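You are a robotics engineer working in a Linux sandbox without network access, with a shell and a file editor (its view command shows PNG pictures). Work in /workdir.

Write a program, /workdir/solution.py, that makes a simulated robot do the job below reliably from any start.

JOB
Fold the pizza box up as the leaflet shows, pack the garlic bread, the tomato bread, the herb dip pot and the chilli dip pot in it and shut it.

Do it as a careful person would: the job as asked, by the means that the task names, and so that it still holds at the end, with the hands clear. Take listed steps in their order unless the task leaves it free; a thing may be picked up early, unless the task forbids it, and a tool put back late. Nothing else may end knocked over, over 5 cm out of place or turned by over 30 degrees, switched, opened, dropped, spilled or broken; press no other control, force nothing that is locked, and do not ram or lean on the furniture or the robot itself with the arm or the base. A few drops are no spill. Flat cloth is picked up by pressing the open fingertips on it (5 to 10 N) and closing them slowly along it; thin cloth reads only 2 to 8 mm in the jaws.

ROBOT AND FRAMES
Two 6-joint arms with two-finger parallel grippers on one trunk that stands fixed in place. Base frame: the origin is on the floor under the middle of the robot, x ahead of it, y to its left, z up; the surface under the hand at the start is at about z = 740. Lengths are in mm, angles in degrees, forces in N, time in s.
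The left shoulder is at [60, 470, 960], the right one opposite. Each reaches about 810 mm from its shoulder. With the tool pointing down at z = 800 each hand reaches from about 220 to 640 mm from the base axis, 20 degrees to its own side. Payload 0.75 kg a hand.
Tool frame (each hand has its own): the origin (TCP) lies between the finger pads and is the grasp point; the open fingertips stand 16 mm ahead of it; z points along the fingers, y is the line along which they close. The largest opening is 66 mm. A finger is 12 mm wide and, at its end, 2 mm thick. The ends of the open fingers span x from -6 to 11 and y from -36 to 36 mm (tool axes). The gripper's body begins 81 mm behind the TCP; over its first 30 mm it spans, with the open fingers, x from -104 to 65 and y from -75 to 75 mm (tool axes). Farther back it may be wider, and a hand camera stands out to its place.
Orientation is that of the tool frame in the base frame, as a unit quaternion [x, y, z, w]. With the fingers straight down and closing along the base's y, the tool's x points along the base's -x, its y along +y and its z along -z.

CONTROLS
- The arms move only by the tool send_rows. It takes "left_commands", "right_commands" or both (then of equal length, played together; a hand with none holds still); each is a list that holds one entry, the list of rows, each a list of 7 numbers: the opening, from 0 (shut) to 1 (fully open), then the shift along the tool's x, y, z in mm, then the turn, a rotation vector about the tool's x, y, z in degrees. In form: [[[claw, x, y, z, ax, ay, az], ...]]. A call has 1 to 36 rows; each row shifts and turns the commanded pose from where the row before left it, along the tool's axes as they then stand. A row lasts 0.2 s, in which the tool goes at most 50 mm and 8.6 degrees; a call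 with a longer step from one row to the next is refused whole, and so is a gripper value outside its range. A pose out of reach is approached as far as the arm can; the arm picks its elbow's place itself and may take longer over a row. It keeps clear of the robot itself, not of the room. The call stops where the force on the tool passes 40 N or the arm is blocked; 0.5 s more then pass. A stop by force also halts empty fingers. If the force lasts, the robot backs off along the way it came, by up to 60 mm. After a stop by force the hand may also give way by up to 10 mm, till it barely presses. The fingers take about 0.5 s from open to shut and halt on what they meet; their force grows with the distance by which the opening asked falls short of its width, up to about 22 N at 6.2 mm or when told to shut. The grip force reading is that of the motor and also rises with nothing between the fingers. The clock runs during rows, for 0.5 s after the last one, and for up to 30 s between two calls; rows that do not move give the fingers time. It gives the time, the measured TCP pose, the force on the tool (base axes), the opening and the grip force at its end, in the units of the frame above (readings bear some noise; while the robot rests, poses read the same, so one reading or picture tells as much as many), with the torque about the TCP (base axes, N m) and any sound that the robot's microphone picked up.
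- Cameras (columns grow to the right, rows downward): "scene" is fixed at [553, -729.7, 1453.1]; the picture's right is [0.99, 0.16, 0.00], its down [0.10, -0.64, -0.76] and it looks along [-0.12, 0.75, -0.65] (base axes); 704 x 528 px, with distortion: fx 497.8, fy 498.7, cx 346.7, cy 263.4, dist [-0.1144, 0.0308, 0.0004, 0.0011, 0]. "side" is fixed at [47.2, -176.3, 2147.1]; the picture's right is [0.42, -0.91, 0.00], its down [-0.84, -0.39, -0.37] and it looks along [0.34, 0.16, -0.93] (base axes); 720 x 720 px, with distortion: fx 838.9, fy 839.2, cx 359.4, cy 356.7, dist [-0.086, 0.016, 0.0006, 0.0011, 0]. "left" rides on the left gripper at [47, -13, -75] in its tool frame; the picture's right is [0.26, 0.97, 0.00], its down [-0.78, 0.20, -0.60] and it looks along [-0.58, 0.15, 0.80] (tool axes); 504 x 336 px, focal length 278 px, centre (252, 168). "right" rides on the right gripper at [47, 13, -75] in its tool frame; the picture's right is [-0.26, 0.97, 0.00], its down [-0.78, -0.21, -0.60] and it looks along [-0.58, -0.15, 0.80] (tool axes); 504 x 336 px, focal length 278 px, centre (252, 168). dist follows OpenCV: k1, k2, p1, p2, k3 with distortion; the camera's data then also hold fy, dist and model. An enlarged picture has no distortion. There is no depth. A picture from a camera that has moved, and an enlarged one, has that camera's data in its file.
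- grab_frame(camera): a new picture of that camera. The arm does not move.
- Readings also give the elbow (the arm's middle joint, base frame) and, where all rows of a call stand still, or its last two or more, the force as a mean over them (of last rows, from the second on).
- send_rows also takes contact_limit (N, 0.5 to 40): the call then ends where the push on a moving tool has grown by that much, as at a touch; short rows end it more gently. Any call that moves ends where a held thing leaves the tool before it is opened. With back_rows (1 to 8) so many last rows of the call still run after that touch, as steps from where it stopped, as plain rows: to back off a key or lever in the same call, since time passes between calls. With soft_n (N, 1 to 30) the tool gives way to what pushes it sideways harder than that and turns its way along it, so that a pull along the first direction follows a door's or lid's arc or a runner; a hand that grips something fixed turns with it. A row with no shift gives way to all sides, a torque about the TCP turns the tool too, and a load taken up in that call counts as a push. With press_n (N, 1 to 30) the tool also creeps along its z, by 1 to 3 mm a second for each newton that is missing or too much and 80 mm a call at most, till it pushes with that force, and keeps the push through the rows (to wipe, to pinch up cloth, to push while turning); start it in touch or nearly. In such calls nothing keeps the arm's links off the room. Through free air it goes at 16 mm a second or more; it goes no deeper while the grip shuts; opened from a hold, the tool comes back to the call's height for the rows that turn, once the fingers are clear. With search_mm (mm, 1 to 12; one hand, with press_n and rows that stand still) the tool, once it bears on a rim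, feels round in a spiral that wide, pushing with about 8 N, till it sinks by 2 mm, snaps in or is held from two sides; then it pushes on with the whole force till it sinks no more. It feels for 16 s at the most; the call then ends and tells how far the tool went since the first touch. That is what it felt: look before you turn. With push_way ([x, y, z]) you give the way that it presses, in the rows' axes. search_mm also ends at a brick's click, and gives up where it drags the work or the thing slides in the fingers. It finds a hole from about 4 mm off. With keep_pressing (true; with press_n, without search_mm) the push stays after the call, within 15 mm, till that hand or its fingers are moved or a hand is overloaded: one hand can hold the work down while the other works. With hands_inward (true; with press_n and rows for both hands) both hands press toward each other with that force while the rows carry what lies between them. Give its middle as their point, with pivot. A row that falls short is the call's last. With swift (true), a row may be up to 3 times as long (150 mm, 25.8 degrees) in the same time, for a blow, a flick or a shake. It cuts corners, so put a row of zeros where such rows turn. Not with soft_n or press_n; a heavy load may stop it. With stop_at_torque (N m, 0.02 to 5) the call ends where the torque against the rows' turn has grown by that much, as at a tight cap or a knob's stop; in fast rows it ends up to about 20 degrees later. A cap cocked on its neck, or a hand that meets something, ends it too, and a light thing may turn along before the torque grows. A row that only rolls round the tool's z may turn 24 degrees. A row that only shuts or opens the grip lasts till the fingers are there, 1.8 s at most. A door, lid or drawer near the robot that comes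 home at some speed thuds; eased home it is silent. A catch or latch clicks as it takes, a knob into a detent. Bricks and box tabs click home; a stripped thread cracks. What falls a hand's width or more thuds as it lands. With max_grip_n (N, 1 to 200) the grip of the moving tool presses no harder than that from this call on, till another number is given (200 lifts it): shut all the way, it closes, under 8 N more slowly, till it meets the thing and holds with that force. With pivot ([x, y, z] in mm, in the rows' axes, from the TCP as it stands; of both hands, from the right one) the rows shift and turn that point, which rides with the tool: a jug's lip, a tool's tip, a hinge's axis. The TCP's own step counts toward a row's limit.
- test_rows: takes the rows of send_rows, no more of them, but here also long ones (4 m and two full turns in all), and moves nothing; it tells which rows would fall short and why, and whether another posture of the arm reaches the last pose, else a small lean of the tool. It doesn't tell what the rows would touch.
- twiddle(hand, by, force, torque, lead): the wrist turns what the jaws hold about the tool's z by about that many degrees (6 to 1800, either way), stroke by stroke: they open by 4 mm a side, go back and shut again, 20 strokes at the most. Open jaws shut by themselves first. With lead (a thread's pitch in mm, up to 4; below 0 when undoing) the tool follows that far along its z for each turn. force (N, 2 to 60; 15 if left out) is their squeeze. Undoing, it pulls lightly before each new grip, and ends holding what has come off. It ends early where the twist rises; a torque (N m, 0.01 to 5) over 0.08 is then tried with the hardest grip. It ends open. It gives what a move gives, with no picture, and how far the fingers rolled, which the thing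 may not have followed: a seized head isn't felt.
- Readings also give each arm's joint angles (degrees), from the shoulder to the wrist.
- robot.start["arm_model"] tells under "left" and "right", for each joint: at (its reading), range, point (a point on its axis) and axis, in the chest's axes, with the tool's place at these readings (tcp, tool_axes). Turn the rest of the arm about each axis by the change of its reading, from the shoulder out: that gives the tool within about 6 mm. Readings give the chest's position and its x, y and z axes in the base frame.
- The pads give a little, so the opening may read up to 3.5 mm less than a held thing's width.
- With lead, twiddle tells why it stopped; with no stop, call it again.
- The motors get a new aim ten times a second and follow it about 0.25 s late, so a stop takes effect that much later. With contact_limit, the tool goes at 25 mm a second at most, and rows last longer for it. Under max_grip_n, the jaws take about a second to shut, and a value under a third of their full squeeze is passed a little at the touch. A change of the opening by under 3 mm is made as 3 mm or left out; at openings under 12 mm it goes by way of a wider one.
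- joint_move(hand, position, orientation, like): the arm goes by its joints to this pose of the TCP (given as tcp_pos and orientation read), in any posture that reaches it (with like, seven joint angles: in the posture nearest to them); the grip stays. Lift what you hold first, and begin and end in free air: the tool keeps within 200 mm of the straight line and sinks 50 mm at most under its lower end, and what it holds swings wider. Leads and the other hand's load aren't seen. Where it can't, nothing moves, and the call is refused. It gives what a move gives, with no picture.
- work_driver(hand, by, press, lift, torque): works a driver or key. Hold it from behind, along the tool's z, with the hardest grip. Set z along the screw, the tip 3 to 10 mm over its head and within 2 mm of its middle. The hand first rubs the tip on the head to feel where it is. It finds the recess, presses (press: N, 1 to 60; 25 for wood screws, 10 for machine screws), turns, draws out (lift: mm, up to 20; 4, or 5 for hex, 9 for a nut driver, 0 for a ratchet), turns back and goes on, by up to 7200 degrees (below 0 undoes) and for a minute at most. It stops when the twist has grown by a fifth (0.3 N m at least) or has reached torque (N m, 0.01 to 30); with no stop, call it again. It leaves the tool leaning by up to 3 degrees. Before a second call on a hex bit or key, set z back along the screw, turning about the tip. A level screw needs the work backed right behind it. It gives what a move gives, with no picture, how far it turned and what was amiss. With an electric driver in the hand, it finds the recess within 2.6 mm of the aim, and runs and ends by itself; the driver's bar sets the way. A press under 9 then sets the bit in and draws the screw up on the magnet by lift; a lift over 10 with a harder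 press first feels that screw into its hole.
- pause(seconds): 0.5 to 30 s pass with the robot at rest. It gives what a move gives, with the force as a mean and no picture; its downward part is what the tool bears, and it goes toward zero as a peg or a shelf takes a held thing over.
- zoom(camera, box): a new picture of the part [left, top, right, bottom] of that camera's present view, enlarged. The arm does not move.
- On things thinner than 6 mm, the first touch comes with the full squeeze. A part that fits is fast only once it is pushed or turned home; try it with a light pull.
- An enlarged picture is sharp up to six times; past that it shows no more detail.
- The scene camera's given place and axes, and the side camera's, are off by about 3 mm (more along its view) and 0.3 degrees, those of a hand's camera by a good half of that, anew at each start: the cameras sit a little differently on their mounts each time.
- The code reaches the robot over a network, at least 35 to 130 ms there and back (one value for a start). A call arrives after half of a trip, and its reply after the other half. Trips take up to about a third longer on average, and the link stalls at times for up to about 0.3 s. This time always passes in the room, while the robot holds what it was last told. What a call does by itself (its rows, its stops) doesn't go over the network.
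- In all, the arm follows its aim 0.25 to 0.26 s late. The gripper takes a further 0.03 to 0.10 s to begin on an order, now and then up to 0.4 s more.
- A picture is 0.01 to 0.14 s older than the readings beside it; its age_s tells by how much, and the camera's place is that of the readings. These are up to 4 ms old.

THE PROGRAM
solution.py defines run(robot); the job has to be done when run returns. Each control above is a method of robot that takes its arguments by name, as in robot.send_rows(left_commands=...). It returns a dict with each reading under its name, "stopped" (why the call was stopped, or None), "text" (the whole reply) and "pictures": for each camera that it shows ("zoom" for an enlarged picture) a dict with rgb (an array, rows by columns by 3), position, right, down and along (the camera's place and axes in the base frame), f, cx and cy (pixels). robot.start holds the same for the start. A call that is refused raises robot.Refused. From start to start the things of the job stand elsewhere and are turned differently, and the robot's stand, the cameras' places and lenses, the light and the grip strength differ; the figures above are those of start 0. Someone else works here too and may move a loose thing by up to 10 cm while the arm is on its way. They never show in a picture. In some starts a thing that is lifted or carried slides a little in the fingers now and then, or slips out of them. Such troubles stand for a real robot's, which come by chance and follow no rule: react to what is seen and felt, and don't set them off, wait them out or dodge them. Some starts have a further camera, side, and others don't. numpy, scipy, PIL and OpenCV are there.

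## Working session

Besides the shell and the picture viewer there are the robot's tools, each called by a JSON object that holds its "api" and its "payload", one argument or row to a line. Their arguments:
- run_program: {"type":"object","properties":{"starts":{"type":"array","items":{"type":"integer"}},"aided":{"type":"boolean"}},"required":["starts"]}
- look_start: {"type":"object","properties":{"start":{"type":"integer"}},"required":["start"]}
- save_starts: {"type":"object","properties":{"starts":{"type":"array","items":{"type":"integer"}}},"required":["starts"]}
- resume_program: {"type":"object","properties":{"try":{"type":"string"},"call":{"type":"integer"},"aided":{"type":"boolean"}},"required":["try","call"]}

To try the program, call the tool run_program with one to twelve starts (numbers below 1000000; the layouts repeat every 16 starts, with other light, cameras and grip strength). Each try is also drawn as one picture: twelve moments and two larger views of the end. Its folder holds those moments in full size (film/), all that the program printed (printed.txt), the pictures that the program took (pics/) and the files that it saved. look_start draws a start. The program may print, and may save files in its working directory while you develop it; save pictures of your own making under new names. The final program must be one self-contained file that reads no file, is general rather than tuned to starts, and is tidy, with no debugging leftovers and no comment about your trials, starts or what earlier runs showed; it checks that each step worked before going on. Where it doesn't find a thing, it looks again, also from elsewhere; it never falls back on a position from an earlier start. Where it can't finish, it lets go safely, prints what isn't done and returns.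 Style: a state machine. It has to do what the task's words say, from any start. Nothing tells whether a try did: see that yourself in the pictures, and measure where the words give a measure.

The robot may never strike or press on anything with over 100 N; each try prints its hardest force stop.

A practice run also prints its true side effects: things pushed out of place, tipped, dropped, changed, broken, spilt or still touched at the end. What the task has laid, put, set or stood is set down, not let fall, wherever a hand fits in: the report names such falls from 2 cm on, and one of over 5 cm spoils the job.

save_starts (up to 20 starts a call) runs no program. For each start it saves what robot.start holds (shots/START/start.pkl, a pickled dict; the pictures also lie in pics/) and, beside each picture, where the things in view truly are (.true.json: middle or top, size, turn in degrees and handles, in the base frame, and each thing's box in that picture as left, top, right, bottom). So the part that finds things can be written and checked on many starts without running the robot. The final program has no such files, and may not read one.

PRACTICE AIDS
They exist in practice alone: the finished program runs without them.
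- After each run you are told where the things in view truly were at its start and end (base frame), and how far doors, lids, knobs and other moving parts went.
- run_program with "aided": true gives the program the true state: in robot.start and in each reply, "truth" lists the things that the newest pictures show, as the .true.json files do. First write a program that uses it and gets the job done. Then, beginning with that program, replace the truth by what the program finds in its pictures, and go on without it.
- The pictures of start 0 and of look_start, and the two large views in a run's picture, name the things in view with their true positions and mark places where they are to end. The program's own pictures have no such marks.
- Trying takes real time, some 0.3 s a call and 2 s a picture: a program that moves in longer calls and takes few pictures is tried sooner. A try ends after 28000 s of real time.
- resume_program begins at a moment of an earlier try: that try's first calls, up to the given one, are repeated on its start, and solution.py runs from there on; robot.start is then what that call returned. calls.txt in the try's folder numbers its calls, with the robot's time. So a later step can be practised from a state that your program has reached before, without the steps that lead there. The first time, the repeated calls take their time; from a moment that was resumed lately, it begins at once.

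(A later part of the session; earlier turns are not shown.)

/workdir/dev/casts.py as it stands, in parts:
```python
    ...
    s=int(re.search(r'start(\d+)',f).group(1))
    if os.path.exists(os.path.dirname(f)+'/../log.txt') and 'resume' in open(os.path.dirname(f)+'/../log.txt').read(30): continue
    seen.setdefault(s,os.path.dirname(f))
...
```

{"api": "run_program", "payload": {
  "starts": [244,5009,5089,5098,5042,5049,5002]
}}

```text
start 244: the program ran to its end; ended at 1865 s after 861 calls; force stops 1, the hardest at 40 N; side effects: none; picture: runs/142_start244/film.png
truly, at the start (base frame, mm): pizza box middle [422.0, 91.0, 741.0], turned 175.0 degrees; garlic bread middle [334.0, 348.0, 750.0], turned -77.0 degrees; pizza box inside top [422.0, 89.0, 743.0], turned 175.0 degrees; tomato bread middle [469.0, 378.0, 750.0], turned -99.0 degrees; herb dip pot middle [525.0, -312.0, 751.0], turned -84.0 degrees; chilli dip pot middle [648.0, -255.0, 751.0], turned -120.0 degrees; pizza box right side middle [307.0, 101.0, 741.0], turned to 0.0 degrees (shut 90.0, open 0.0); pizza box right front ear middle [317.0, 223.0, 741.0], turned to -0.0 degrees (shut 90.0, open 0.0); pizza box right lid wing middle [296.0, -139.0, 741.0], turned to 0.0 degrees (shut 90.0, open 0.0); pizza box lid middle [402.0, -145.0, 741.0], turned to 0.0 degrees (shut 90.0, open 0.0); pizza box front wall middle [432.0, 211.0, 741.0], turned to -0.0 degrees (shut 90.0, open 0.0); pizza box right back ear middle [297.0, -19.0, 741.0], turned to 0.0 degrees (shut 90.0, open 0.0); pizza box wall top middle [435.0, 238.0, 741.0], turned to -0.0 degrees (shut 90.0, open 0.0); pizza box back wall middle [412.0, -30.0, 741.0], turned to -0.0 degrees (shut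 90.0, open 0.0); pizza box inner wall middle [437.0, 265.0, 741.0], turned to 0.0 degrees (shut 90.0, open 0.0); pizza box lid flap middle [392.0, -255.0, 741.0], turned to 0.0 degrees (shut 90.0, open 0.0)
truly, at the end (base frame, mm): pizza box middle [381.0, 225.0, 741.0], turned -178.0 degrees; garlic bread middle [414.0, 249.0, 753.0], turned -177.0 degrees; pizza box inside top [382.0, 223.0, 743.0], turned -178.0 degrees; tomato bread middle [343.0, 251.0, 753.0], turned 3.0 degrees; herb dip pot middle [421.0, 177.0, 754.0], turned 127.0 degrees; chilli dip pot middle [351.0, 173.0, 754.0], turned -57.0 degrees; pump barrel middle [405.0, -382.0, 794.0], turned -90.0 degrees; pump plunger middle [405.0, -438.0, 811.0], turned -90.0 degrees; pump barrel middle [405.0, -492.0, 794.0], turned -90.0 degrees; pump plunger middle [405.0, -548.0, 811.0], turned -90.0 degrees; pizza box wall top middle [378.0, 319.0, 790.0], turned to 84.3 degrees (shut 90.0, open 0.0); pizza box right front ear middle [316.0, 316.0, 766.0], turned to 89.6 degrees (shut 90.0, open 0.0); pizza box front wall middle [378.0, 322.0, 766.0], turned to 89.4 degrees (shut 90.0, open 0.0); pizza box inner wall middle [378.0, 315.0, 767.0], turned to 94.8 degrees (shut 90.0, open 0.0); pizza box lid flap middle [378.0, 311.0, 763.0], turned to 86.6 degrees (shut 90.0, open 0.0); pizza box left front ear middle [440.0, 321.0, 766.0], turned to 89.6 degrees (shut 90.0, open 0.0)
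truly, parts that move: pizza box right side turns from 90 (shut) to 0 (open) degrees: 0 at the start, 0 to 150.4 on the way, 89.5 at the end; pizza box right front ear turns from 90 (shut) to 0 (open) degrees: -0 at the start, -43.1 to 151.9 on the way, 89.6 at the end; pizza box right lid wing turns from 90 (shut) to 0 (open) degrees: 0 at the start, 0 to 172 on the way, 88.1 at the end; pizza box lid turns from 90 (shut) to 0 (open) degrees: 0 at the start, -9.5 to 93.4 on the way, 93.4 at the end; pizza box front wall turns from 90 (shut) to 0 (open) degrees: -0 at the start, -0.2 to 90.5 on the way, 89.4 at the end; pizza box right back ear turns from 90 (shut) to 0 (open) degrees: 0 at the start, -43.1 to 145.7 on the way, 89.5 at the end; pizza box wall top turns from 90 (shut) to 0 (open) degrees: -0 at the start, -0.1 to 97.1 on the way, 84.3 at the end; pizza box back wall turns from 90 (shut) to 0 (open) degrees: -0 at the start, -0.7 to 90.6 on the way, 88.7 at the end
While raising the side walls: the box does not look as expected
The box is folded, packed and shut.

start 5009: the program ran to its end; ended at 1610 s after 755 calls; force stops 0; side effects: none; picture: runs/142_start5009/film.png
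truly, at the start (base frame, mm): pizza box middle [366.0, 99.0, 741.0], turned 173.0 degrees; garlic bread middle [299.0, 477.0, 750.0], turned -86.0 degrees; pizza box inside top [366.0, 98.0, 743.0], turned 173.0 degrees; tomato bread middle [551.0, 505.0, 750.0], turned -66.0 degrees; herb dip pot middle [448.0, -315.0, 751.0], turned -81.0 degrees; chilli dip pot middle [648.0, -183.0, 751.0], turned -80.0 degrees; pizza box right back ear middle [237.0, -6.0, 741.0], turned to 0.0 degrees (shut 90.0, open 0.0); pizza box back wall middle [351.0, -20.0, 741.0], turned to -0.0 degrees (shut 90.0, open 0.0); pizza box right lid wing middle [232.0, -125.0, 741.0], turned to 0.0 degrees (shut 90.0, open 0.0); pizza box lid middle [337.0, -135.0, 741.0], turned to 0.0 degrees (shut 90.0, open 0.0); pizza box right side middle [251.0, 113.0, 741.0], turned to 0.0 degrees (shut 90.0, open 0.0); pizza box left back ear middle [466.0, -34.0, 741.0], turned to 0.0 degrees (shut 90.0, open 0.0); pizza box inner wall middle [387.0, 273.0, 741.0], turned to 0.0 degrees (shut 90.0, open 0.0); pizza box wall top middle [384.0, 247.0, 741.0], turned to -0.0 degrees (shut 90.0, open 0.0); pizza box front wall middle [380.0, 219.0, 741.0], turned to -0.0 degrees (shut 90.0, open 0.0); pizza box left lid wing middle [442.0, -151.0, 741.0], turned to 0.0 degrees (shut 90.0, open 0.0)
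truly, at the end (base frame, mm): pizza box middle [424.0, 128.0, 741.0], turned -179.0 degrees; garlic bread middle [457.0, 149.0, 753.0], turned -178.0 degrees; pizza box inside top [424.0, 127.0, 743.0], turned -179.0 degrees; tomato bread middle [388.0, 153.0, 753.0], turned -179.0 degrees; herb dip pot middle [461.0, 77.0, 754.0], turned -140.0 degrees; chilli dip pot middle [390.0, 73.0, 754.0], turned -19.0 degrees; pump barrel middle [355.0, -492.0, 794.0], turned -90.0 degrees; pump plunger middle [355.0, -438.0, 811.0], turned -90.0 degrees; pump barrel middle [355.0, -382.0, 794.0], turned -90.0 degrees; pump plunger middle [355.0, -548.0, 811.0], turned -90.0 degrees; sauce jar middle [520.0, -545.0, 780.0], turned -93.0 degrees; pizza box wall top middle [423.0, 222.0, 790.0], turned to 85.1 degrees (shut 90.0, open 0.0); pump lid middle [511.0, -416.0, 768.0], turned -86.0 degrees; pizza box right front ear middle [360.0, 221.0, 766.0], turned to 89.6 degrees (shut 90.0, open 0.0); pizza box front wall middle [423.0, 225.0, 766.0], turned to 89.4 degrees (shut 90.0, open 0.0); pizza box inner wall middle [423.0, 218.0, 766.0], turned to 94.0 degrees (shut 90.0, open 0.0)
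truly, parts that move: pizza box right back ear turns from 90 (shut) to 0 (open) degrees: 0 at the start, -53.9 to 152.2 on the way, 89.6 at the end; pizza box back wall turns from 90 (shut) to 0 (open) degrees: -0 at the start, -0.7 to 90.6 on the way, 87.5 at the end; pizza box right lid wing turns from 90 (shut) to 0 (open) degrees: 0 at the start, 0 to 172 on the way, 88.6 at the end; pizza box lid turns from 90 (shut) to 0 (open) degrees: 0 at the start, -8.4 to 93 on the way, 93 at the end; pizza box right side turns from 90 (shut) to 0 (open) degrees: 0 at the start, 0 to 153.3 on the way, 89.5 at the end; pizza box left back ear turns from 90 (shut) to 0 (open) degrees: 0 at the start, -24.4 to 154.3 on the way, 89.8 at the end; pizza box inner wall turns from 90 (shut) to 0 (open) degrees: 0 at the start, -2.8 to 104.4 on the way, 94 at the end; pizza box wall top turns from 90 (shut) to 0 (open) degrees: -0 at the start, -0.1 to 97.4 on the way, 85.1 at the end
The box is folded, packed and shut.

start 5089: the program ran to its end; ended at 1580 s after 729 calls; force stops 0; side effects: none; picture: runs/142_start5089/film.png
truly, at the start (base frame, mm): pizza box middle [366.0, 99.0, 741.0], turned 173.0 degrees; garlic bread middle [299.0, 477.0, 750.0], turned -86.0 degrees; pizza box inside top [366.0, 98.0, 743.0], turned 173.0 degrees; tomato bread middle [551.0, 505.0, 750.0], turned -66.0 degrees; herb dip pot middle [448.0, -315.0, 751.0], turned -81.0 degrees; chilli dip pot middle [648.0, -183.0, 751.0], turned -80.0 degrees; pizza box back wall middle [351.0, -20.0, 741.0], turned to -0.0 degrees (shut 90.0, open 0.0); pizza box lid middle [337.0, -135.0, 741.0], turned to 0.0 degrees (shut 90.0, open 0.0); pizza box inner wall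 middle [387.0, 273.0, 741.0], turned to 0.0 degrees (shut 90.0, open 0.0); pizza box left back ear middle [466.0, -34.0, 741.0], turned to 0.0 degrees (shut 90.0, open 0.0); pizza box right back ear middle [237.0, -6.0, 741.0], turned to 0.0 degrees (shut 90.0, open 0.0); pizza box wall top middle [384.0, 247.0, 741.0], turned to -0.0 degrees (shut 90.0, open 0.0); pizza box left lid wing middle [442.0, -151.0, 741.0], turned to 0.0 degrees (shut 90.0, open 0.0); pizza box right lid wing middle [232.0, -125.0, 741.0], turned to 0.0 degrees (shut 90.0, open 0.0); pizza box left front ear middle [495.0, 207.0, 741.0], turned to -0.0 degrees (shut 90.0, open 0.0); pizza box front wall middle [380.0, 219.0, 741.0], turned to -0.0 degrees (shut 90.0, open 0.0)
truly, at the end (base frame, mm): pizza box middle [426.0, 127.0, 741.0], turned -179.0 degrees; garlic bread middle [458.0, 152.0, 753.0], turned -178.0 degrees; pizza box inside top [426.0, 125.0, 743.0], turned -179.0 degrees; tomato bread middle [390.0, 152.0, 753.0], turned 1.0 degrees; herb dip pot middle [463.0, 79.0, 754.0], turned -139.0 degrees; chilli dip pot middle [394.0, 72.0, 754.0], turned -19.0 degrees; pump barrel middle [355.0, -492.0, 794.0], turned -90.0 degrees; pump barrel middle [355.0, -382.0, 794.0], turned -90.0 degrees; pump plunger middle [355.0, -438.0, 811.0], turned -90.0 degrees; pump plunger middle [355.0, -548.0, 811.0], turned -90.0 degrees; pizza box wall top middle [424.0, 220.0, 790.0], turned to 87.1 degrees (shut 90.0, open 0.0); sauce jar middle [520.0, -545.0, 780.0], turned -93.0 degrees; pizza box right front ear middle [362.0, 219.0, 766.0], turned to 89.6 degrees (shut 90.0, open 0.0); pump lid middle [511.0, -416.0, 768.0], turned -86.0 degrees; pizza box front wall middle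 [424.0, 224.0, 766.0], turned to 89.4 degrees (shut 90.0, open 0.0); pizza box inner wall middle [424.0, 216.0, 766.0], turned to 92.0 degrees (shut 90.0, open 0.0)
truly, parts that move: pizza box back wall turns from 90 (shut) to 0 (open) degrees: -0 at the start, -1.3 to 90.6 on the way, 87.8 at the end; pizza box lid turns from 90 (shut) to 0 (open) degrees: 0 at the start, -12.9 to 94.2 on the way, 94.2 at the end; pizza box inner wall turns from 90 (shut) to 0 (open) degrees: 0 at the start, -1.6 to 107.9 on the way, 92 at the end; pizza box left back ear turns from 90 (shut) to 0 (open) degrees: 0 at the start, -24.6 to 152.7 on the way, 89.4 at the end; pizza box right back ear turns from 90 (shut) to 0 (open) degrees: 0 at the start, -29.2 to 152.2 on the way, 89.4 at the end; pizza box wall top turns from 90 (shut) to 0 (open) degrees: -0 at the start, -0.1 to 97.5 on the way, 87.1 at the end; pizza box left lid wing turns from 90 (shut) to 0 (open) degrees: 0 at the start, 0 to 172 on the way, 101.9 at the end; pizza box right lid wing turns from 90 (shut) to 0 (open) degrees: 0 at the start, 0 to 171.2 on the way, 94.5 at the end
While the last check: the box does not look as expected
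The box is folded, packed and shut.

start 5098: the program ran to its end; ended at 1680 s after 758 calls; force stops 0; side effects: none; picture: runs/142_start5098/film.png
truly, at the start (base frame, mm): pizza box middle [397.0, 153.0, 741.0], turned -175.0 degrees; garlic bread middle [433.0, 509.0, 750.0], turned -121.0 degrees; pizza box inside top [397.0, 152.0, 743.0], turned -175.0 degrees; tomato bread middle [650.0, 405.0, 750.0], turned -75.0 degrees; herb dip pot middle [345.0, -288.0, 751.0], turned -86.0 degrees; chilli dip pot middle [631.0, -300.0, 751.0], turned -127.0 degrees; pizza box right lid wing middle [313.0, -95.0, 741.0], turned to 0.0 degrees (shut 90.0, open 0.0); pizza box lid middle [418.0, -82.0, 741.0], turned to 0.0 degrees (shut 90.0, open 0.0); pizza box right back ear middle [293.0, 23.0, 741.0], turned to 0.0 degrees (shut 90.0, open 0.0); pizza box back wall middle [408.0, 33.0, 741.0], turned to -0.0 degrees (shut 90.0, open 0.0); pizza box front wall middle [386.0, 274.0, 741.0], turned to -0.0 degrees (shut 90.0, open 0.0); pizza box wall top middle [384.0, 301.0, 741.0], turned to -0.0 degrees (shut 90.0, open 0.0); pizza box inner wall middle [381.0, 328.0, 741.0], turned to 0.0 degrees (shut 90.0, open 0.0); pizza box left front ear middle [501.0, 286.0, 741.0], turned to -0.0 degrees (shut 90.0, open 0.0); pizza box lid flap middle [428.0, -192.0, 741.0], turned to 0.0 degrees (shut 90.0, open 0.0); pizza box right front ear middle [271.0, 265.0, 741.0], turned to -0.0 degrees (shut 90.0, open 0.0)
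truly, at the end (base frame, mm): pizza box middle [424.0, 130.0, 741.0], turned -180.0 degrees; garlic bread middle [459.0, 163.0, 753.0], turned 180.0 degrees; pizza box inside top [424.0, 128.0, 743.0], turned -180.0 degrees; tomato bread middle [385.0, 163.0, 753.0], turned 2.0 degrees; herb dip pot middle [462.0, 74.0, 754.0], turned 5.0 degrees; chilli dip pot middle [390.0, 74.0, 754.0], turned -37.0 degrees; pump barrel middle [355.0, -382.0, 794.0], turned -90.0 degrees; pump barrel middle [355.0, -492.0, 794.0], turned -90.0 degrees; pump plunger middle [355.0, -438.0, 811.0], turned -90.0 degrees; pump plunger middle [355.0, -548.0, 811.0], turned -90.0 degrees; pizza box wall top middle [423.0, 224.0, 790.0], turned to 84.5 degrees (shut 90.0, open 0.0); sauce jar middle [520.0, -545.0, 780.0], turned -93.0 degrees; pump lid middle [511.0, -416.0, 768.0], turned -86.0 degrees; pizza box right front ear middle [360.0, 223.0, 766.0], turned to 89.6 degrees (shut 90.0, open 0.0); pizza box front wall middle [423.0, 227.0, 766.0], turned to 89.4 degrees (shut 90.0, open 0.0); pizza box inner wall middle [423.0, 220.0, 767.0], turned to 94.6 degrees (shut 90.0, open 0.0)
truly, parts that move: pizza box right lid wing turns from 90 (shut) to 0 (open) degrees: 0 at the start, 0 to 170.7 on the way, 87.9 at the end; pizza box lid turns from 90 (shut) to 0 (open) degrees: 0 at the start, -11.4 to 93.1 on the way, 93.1 at the end; pizza box right back ear turns from 90 (shut) to 0 (open) degrees: 0 at the start, -36.8 to 152.6 on the way, 89.7 at the end; pizza box back wall turns from 90 (shut) to 0 (open) degrees: -0 at the start, -1.6 to 90.5 on the way, 88.6 at the end; pizza box front wall turns from 90 (shut) to 0 (open) degrees: -0 at the start, -0.2 to 90.5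 on the way, 89.4 at the end; pizza box wall top turns from 90 (shut) to 0 (open) degrees: -0 at the start, -0.1 to 97.3 on the way, 84.5 at the end; pizza box inner wall turns from 90 (shut) to 0 (open) degrees: 0 at the start, -3.3 to 105.3 on the way, 94.6 at the end; pizza box left front ear turns from 90 (shut) to 0 (open) degrees: -0 at the start, -26.1 to 153.2 on the way, 89.6 at the end
While the last check: the box does not look as expected
The box is folded, packed and shut.

start 5042: the program ran to its end; ended at 1802 s after 821 calls; force stops 1, the hardest at 40 N; side effects: none; picture: runs/142_start5042/film.png
truly, at the start (base frame, mm): pizza box middle [411.0, 154.0, 741.0], turned 159.0 degrees; garlic bread middle [466.0, 466.0, 750.0], turned -105.0 degrees; pizza box inside top [410.0, 153.0, 743.0], turned 159.0 degrees; tomato bread middle [671.0, 419.0, 750.0], turned -102.0 degrees; herb dip pot middle [401.0, -296.0, 751.0], turned -76.0 degrees; chilli dip pot middle [588.0, -284.0, 751.0], turned -108.0 degrees; pizza box lid middle [328.0, -67.0, 741.0], turned to 0.0 degrees (shut 90.0, open 0.0); pizza box left lid wing middle [426.0, -107.0, 741.0], turned to 0.0 degrees (shut 90.0, open 0.0); pizza box back wall middle [369.0, 41.0, 741.0], turned to -0.0 degrees (shut 90.0, open 0.0); pizza box right lid wing middle [228.0, -33.0, 741.0], turned to 0.0 degrees (shut 90.0, open 0.0); pizza box lid flap middle [289.0, -171.0, 741.0], turned to 0.0 degrees (shut 90.0, open 0.0); pizza box left back ear middle [477.0, 1.0, 741.0], turned to 0.0 degrees (shut 90.0, open 0.0); pizza box right back ear middle [261.0, 82.0, 741.0], turned to 0.0 degrees (shut 90.0, open 0.0); pizza box right front ear middle [346.0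, 309.0, 741.0], turned to -0.0 degrees (shut 90.0, open 0.0); pizza box front wall middle [453.0, 267.0, 741.0], turned to -0.0 degrees (shut 90.0, open 0.0); pizza box wall top middle [463.0, 293.0, 741.0], turned to 0.0 degrees (shut 90.0, open 0.0)
truly, at the end (base frame, mm): pizza box middle [417.0, 124.0, 741.0], turned -180.0 degrees; garlic bread middle [452.0, 144.0, 753.0], turned -180.0 degrees; pizza box inside top [417.0, 122.0, 743.0], turned -180.0 degrees; tomato bread middle [382.0, 148.0, 753.0], turned 1.0 degrees; herb dip pot middle [452.0, 75.0, 754.0], turned -166.0 degrees; chilli dip pot middle [381.0, 68.0, 754.0], turned -108.0 degrees; pump barrel middle [355.0, -492.0, 794.0], turned -90.0 degrees; pump barrel middle [355.0, -382.0, 794.0], turned -90.0 degrees; pump plunger middle [355.0, -438.0, 811.0], turned -90.0 degrees; pump plunger middle [355.0, -548.0, 811.0], turned -90.0 degrees; pizza box wall top middle [417.0, 217.0, 790.0], turned to 84.1 degrees (shut 90.0, open 0.0); pizza box right front ear middle [354.0, 217.0, 766.0], turned to 89.6 degrees (shut 90.0, open 0.0); sauce jar middle [520.0, -545.0, 780.0], turned -93.0 degrees; pump lid middle [511.0, -416.0, 768.0], turned -86.0 degrees; pizza box front wall middle [417.0, 221.0, 766.0], turned to 89.4 degrees (shut 90.0, open 0.0); pizza box inner wall middle [417.0, 213.0, 767.0], turned to 95.0 degrees (shut 90.0, open 0.0)
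truly, parts that move: pizza box lid turns from 90 (shut) to 0 (open) degrees: 0 at the start, -16.6 to 93.3 on the way, 93.3 at the end; pizza box left lid wing turns from 90 (shut) to 0 (open) degrees: 0 at the start, 0 to 172 on the way, 102 at the end; pizza box back wall turns from 90 (shut) to 0 (open) degrees: -0 at the start, -0.8 to 90.6 on the way, 88.8 at the end; pizza box right lid wing turns from 90 (shut) to 0 (open) degrees: 0 at the start, 0 to 170.9 on the way, 92.6 at the end; pizza box lid flap turns from 90 (shut) to 0 (open) degrees: 0 at the start, -26 to 126 on the way, 86.7 at the end; pizza box left back ear turns from 90 (shut) to 0 (open) degrees: 0 at the start, -26.6 to 149.3 on the way, 90.4 at the end; pizza box right back ear turns from 90 (shut) to 0 (open) degrees: 0 at the start, -43.6 to 151.2 on the way, 89.5 at the end; pizza box right front ear turns from 90 (shut) to 0 (open) degrees: -0 at the start, -43.6 to 151.4 on the way, 89.6 at the end
While raising the front wall: stopped in row 1 (right hand): the force on the tool passed its limit at 40 N (the readings are from after the stop); the commanded pose is now the measured one
While the last check: the box does not look as expected
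While the last check: the box does not look as expected
While the last check: the box does not look as expected
The box is folded, packed and shut.

start 5049: the program ran to its end; ended at 1750 s after 817 calls; force stops 0; side effects: none; picture: runs/142_start5049/film.png
truly, at the start (base frame, mm): pizza box middle [387.0, 186.0, 741.0], turned 175.0 degrees; garlic bread middle [364.0, 472.0, 750.0], turned -104.0 degrees; pizza box inside top [387.0, 184.0, 743.0], turned 175.0 degrees; tomato bread middle [571.0, 475.0, 750.0], turned -109.0 degrees; herb dip pot middle [329.0, -294.0, 751.0], turned -54.0 degrees; chilli dip pot middle [624.0, -279.0, 751.0], turned -91.0 degrees; pizza box lid middle [365.0, -49.0, 741.0], turned to 0.0 degrees (shut 90.0, open 0.0); pizza box right lid wing middle [260.0, -43.0, 741.0], turned to 0.0 degrees (shut 90.0, open 0.0); pizza box lid flap middle [355.0, -160.0, 741.0], turned to 0.0 degrees (shut 90.0, open 0.0); pizza box left lid wing middle [470.0, -62.0, 741.0], turned to 0.0 degrees (shut 90.0, open 0.0); pizza box back wall middle [376.0, 66.0, 741.0], turned to -0.0 degrees (shut 90.0, open 0.0); pizza box right back ear middle [261.0, 77.0, 741.0], turned to 0.0 degrees (shut 90.0, open 0.0); pizza box front wall middle [398.0, 306.0, 741.0], turned to -0.0 degrees (shut 90.0, open 0.0); pizza box wall top middle [401.0, 333.0, 741.0], turned to -0.0 degrees (shut 90.0, open 0.0); pizza box left back ear middle [491.0, 56.0, 741.0], turned to 0.0 degrees (shut 90.0, open 0.0); pizza box inner wall middle [403.0, 360.0, 741.0], turned to 0.0 degrees (shut 90.0, open 0.0)
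truly, at the end (base frame, mm): pizza box middle [420.0, 149.0, 741.0], turned -178.0 degrees; garlic bread middle [455.0, 171.0, 753.0], turned -179.0 degrees; pizza box inside top [420.0, 147.0, 743.0], turned -178.0 degrees; tomato bread middle [383.0, 174.0, 753.0], turned -179.0 degrees; herb dip pot middle [455.0, 98.0, 754.0], turned -23.0 degrees; chilli dip pot middle [384.0, 99.0, 754.0], turned -30.0 degrees; pump barrel middle [355.0, -492.0, 794.0], turned -90.0 degrees; pump plunger middle [355.0, -438.0, 811.0], turned -90.0 degrees; pump barrel middle [355.0, -382.0, 794.0], turned -90.0 degrees; pump plunger middle [355.0, -548.0, 811.0], turned -90.0 degrees; pizza box wall top middle [417.0, 243.0, 790.0], turned to 84.2 degrees (shut 90.0, open 0.0); pizza box right front ear middle [355.0, 241.0, 766.0], turned to 89.6 degrees (shut 90.0, open 0.0); pizza box front wall middle [417.0, 246.0, 766.0], turned to 89.4 degrees (shut 90.0, open 0.0); sauce jar middle [520.0, -545.0, 780.0], turned -93.0 degrees; pizza box inner wall middle [417.0, 239.0, 767.0], turned to 95.0 degrees (shut 90.0, open 0.0); pizza box lid flap middle [417.0, 234.0, 765.0], turned to 85.7 degrees (shut 90.0, open 0.0)
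truly, parts that move: pizza box lid turns from 90 (shut) to 0 (open) degrees: 0 at the start, -9.2 to 94 on the way, 94 at the end; pizza box right lid wing turns from 90 (shut) to 0 (open) degrees: 0 at the start, 0 to 168 on the way, 88.8 at the end; pizza box lid flap turns from 90 (shut) to 0 (open) degrees: 0 at the start, -21.1 to 125.6 on the way, 85.7 at the end; pizza box left lid wing turns from 90 (shut) to 0 (open) degrees: 0 at the start, 0 to 172 on the way, 102 at the end; pizza box back wall turns from 90 (shut) to 0 (open) degrees: -0 at the start, -0.5 to 90.6 on the way, 87.5 at the end; pizza box right back ear turns from 90 (shut) to 0 (open) degrees: 0 at the start, -40.6 to 152.5 on the way, 90 at the end; pizza box front wall turns from 90 (shut) to 0 (open) degrees: -0 at the start, -0.2 to 90.5 on the way, 89.4 at the end; pizza box wall top turns from 90 (shut) to 0 (open) degrees: -0 at the start, -0.1 to 97.3 on the way, 84.2 at the end
The box is folded, packed and shut.

start 5002: the program ran to its end; ended at 1580 s after 713 calls; force stops 0; side effects: none; picture: runs/142_start5002/film.png
truly, at the start (base frame, mm): pizza box middle [397.0, 153.0, 741.0], turned -175.0 degrees; garlic bread middle [433.0, 509.0, 750.0], turned -121.0 degrees; pizza box inside top [397.0, 152.0, 743.0], turned -175.0 degrees; tomato bread middle [650.0, 405.0, 750.0], turned -75.0 degrees; herb dip pot middle [345.0, -288.0, 751.0], turned -86.0 degrees; chilli dip pot middle [631.0, -300.0, 751.0], turned -127.0 degrees; pizza box front wall middle [386.0, 274.0, 741.0], turned to -0.0 degrees (shut 90.0, open 0.0); pizza box wall top middle [384.0, 301.0, 741.0], turned to -0.0 degrees (shut 90.0, open 0.0); pizza box left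 front ear middle [501.0, 286.0, 741.0], turned to -0.0 degrees (shut 90.0, open 0.0); pizza box inner wall middle [381.0, 328.0, 741.0], turned to 0.0 degrees (shut 90.0, open 0.0); pizza box left side middle [512.0, 164.0, 741.0], turned to 0.0 degrees (shut 90.0, open 0.0); pizza box right front ear middle [271.0, 265.0, 741.0], turned to -0.0 degrees (shut 90.0, open 0.0); pizza box right lid wing middle [313.0, -95.0, 741.0], turned to 0.0 degrees (shut 90.0, open 0.0); pizza box right back ear middle [293.0, 23.0, 741.0], turned to 0.0 degrees (shut 90.0, open 0.0); pizza box right side middle [282.0, 143.0, 741.0], turned to 0.0 degrees (shut 90.0, open 0.0); pizza box lid middle [418.0, -82.0, 741.0], turned to 0.0 degrees (shut 90.0, open 0.0)
truly, at the end (base frame, mm): pizza box middle [428.0, 115.0, 741.0], turned -180.0 degrees; garlic bread middle [462.0, 144.0, 753.0], turned -180.0 degrees; pizza box inside top [428.0, 113.0, 743.0], turned -180.0 degrees; tomato bread middle [391.0, 144.0, 753.0], turned 1.0 degrees; herb dip pot middle [461.0, 64.0, 754.0], turned -55.0 degrees; chilli dip pot middle [394.0, 67.0, 754.0], turned -67.0 degrees; pump barrel middle [355.0, -492.0, 794.0], turned -90.0 degrees; pump plunger middle [355.0, -438.0, 811.0], turned -90.0 degrees; pump barrel middle [355.0, -382.0, 794.0], turned -90.0 degrees; pump plunger middle [355.0, -548.0, 811.0], turned -90.0 degrees; sauce jar middle [520.0, -545.0, 780.0], turned -93.0 degrees; pizza box wall top middle [427.0, 209.0, 790.0], turned to 79.2 degrees (shut 90.0, open 0.0); pizza box right front ear middle [365.0, 208.0, 766.0], turned to 89.6 degrees (shut 90.0, open 0.0); pump lid middle [511.0, -416.0, 768.0], turned -86.0 degrees; pizza box front wall middle [427.0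, 212.0, 766.0], turned to 89.5 degrees (shut 90.0, open 0.0); pizza box inner wall middle [427.0, 205.0, 767.0], turned to 99.8 degrees (shut 90.0, open 0.0)
truly, parts that move: pizza box front wall turns from 90 (shut) to 0 (open) degrees: -0 at the start, -0.2 to 90.5 on the way, 89.5 at the end; pizza box wall top turns from 90 (shut) to 0 (open) degrees: -0 at the start, -0.2 to 89.7 on the way, 79.2 at the end; pizza box left front ear turns from 90 (shut) to 0 (open) degrees: -0 at the start, -26.3 to 152.5 on the way, 89.6 at the end; pizza box inner wall turns from 90 (shut) to 0 (open) degrees: 0 at the start, -0.1 to 128.1 on the way, 99.8 at the end; pizza box left side turns from 90 (shut) to 0 (open) degrees: 0 at the start, 0 to 145.6 on the way, 89.5 at the end; pizza box right front ear turns from 90 (shut) to 0 (open) degrees: -0 at the start, -47.9 to 152.8 on the way, 89.6 at the end; pizza box right lid wing turns from 90 (shut) to 0 (open) degrees: 0 at the start, 0 to 168.7 on the way, 87.8 at the end; pizza box right back ear turns from 90 (shut) to 0 (open) degrees: 0 at the start, -45.1 to 152.7 on the way, 89.6 at the end
The box is folded, packed and shut.
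```

```bash
cd /workdir; for s in 5042 5089 5098; do echo "--- $s"; sed -n '/^== shut/,$p' runs/142_start$s/log.txt | grep -v "^   at" | cut -c1-130; done; echo "--- 5002"; sed -n '/^== lock_front/,/^== raise_lid/p' runs/142_start5002/log.txt | cut -c1-170; grep -c click runs/142_*/log.txt runs/136_*/log.txt | tr '\n' ' ' | sed 's/runs\///g; s/\/log.txt//g'
```

```text
--- 5042
== shut @766 t=1640 real=1074
  look 768 l 0.97/87 [424.4 125.    0.3] err  BW 89 lid 65
  look 777 l 0.89/185 [423.4 122.4   0.4] err  BW 91 lid 86 flap 91
== shut @777 t=1678 real=1101
== check @777 t=1678 real=1101
  look 781 r 0.55/134 [425.3 120.4   0.7] err  BW 88 lid 75
While the last check: the box does not look as expected
  look 791 * 0.81/595 [424.1 117.5   0.7] err  BW 94 lid 80
== check @791 t=1716 real=1120
  look 794 r 0.56/141 [424.9 120.2   0.7] err  BW 88 lid 74
While the last check: the box does not look as expected
  look 804 * 0.81/577 [423.7 119.2   0.6] err  BW 91 lid 83
== check @804 t=1750 real=1138
  look 807 r 0.55/138 [425.1 120.3   0.7] err  BW 88 lid 74
While the last check: the box does not look as expected
  look 817 * 0.95/642 [427.6 119.7   0.7] err  BW 89 lid 89
== check @817 t=1786 real=1156
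  look 820 r 0.94/276 [425.8 120.4   0.6] err  BW 88 lid 89
The box is folded, packed and shut.
--- 5089
== shut @700 t=1488 real=996
  look 702 l 1.00/76 [425.9 127.4   0.5] err  BW 90 lid 64
  look 711 l 0.86/226 [422.4 125.8   1.1] err  BW 91 lid 85 flap 114
== shut @711 t=1526 real=1022
== check @711 t=1526 real=1022
  look 715 r 0.53/145 [422.9 123.5   1.4] err  BW 102 lid 62
While the last check: the box does not look as expected
  look 725 * 0.98/721 [425.8 124.3   1.4] err  BW 88 lid 89
== check @725 t=1564 real=1041
  look 728 r 0.88/272 [424.3 123.8   1.4] err  BW 88 lid 89
The box is folded, packed and shut.
--- 5098
== shut @729 t=1586 real=1075
  look 731 l 1.00/78 [427.  129.3  -0. ] err  BW 90 lid 65
  look 740 l 0.84/184 [424.6 127.5   0.1] err  BW 90 lid 86 flap 94
== shut @740 t=1625 real=1105
== check @740 t=1625 real=1105
  look 744 r 0.59/161 [423.6 124.7   0.4] err  BW 87 lid 87
While the last check: the box does not look as expected
  look 754 * 0.94/678 [428.  125.5   0.4] err  BW 88 lid 89
== check @754 t=1664 real=1124
  look 757 r 0.93/284 [426.4 125.4   0.4] err  BW 88 lid 89
The box is folded, packed and shut.
--- 5002
== lock_front @353 t=786 real=502
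  look 355 l 1.00/24 [388.7 120.4  -0.5] err  FW 48 WT 17 IW 5
   posture right 5 0
  >> 372 heard: click, click
  look 377 l 0.97/123 [392.5 116.8  -0.8] err  FW 86
== lock_front @377 t=843 real=545
  look 380 l 0.93/113 [392.9 117.6  -0.8] err  
   miss [1.8 1.4 0.6] F [ 1.6 -2.7 26. ]
== raise_lid @384 t=867 real=556
142_start244:1 142_start5002:1 142_start5009:1 142_start5042:1 142_start5049:1 142_start5089:1 142_start5098:1 136_start234:1 136_start235:1 136_start236:1 136_start237:1 136_start238:1 136_start239:1 136_start240:1 136_start241:1 136_start242:1 136_start243:1 136_start244:0 136_start245:1 
```

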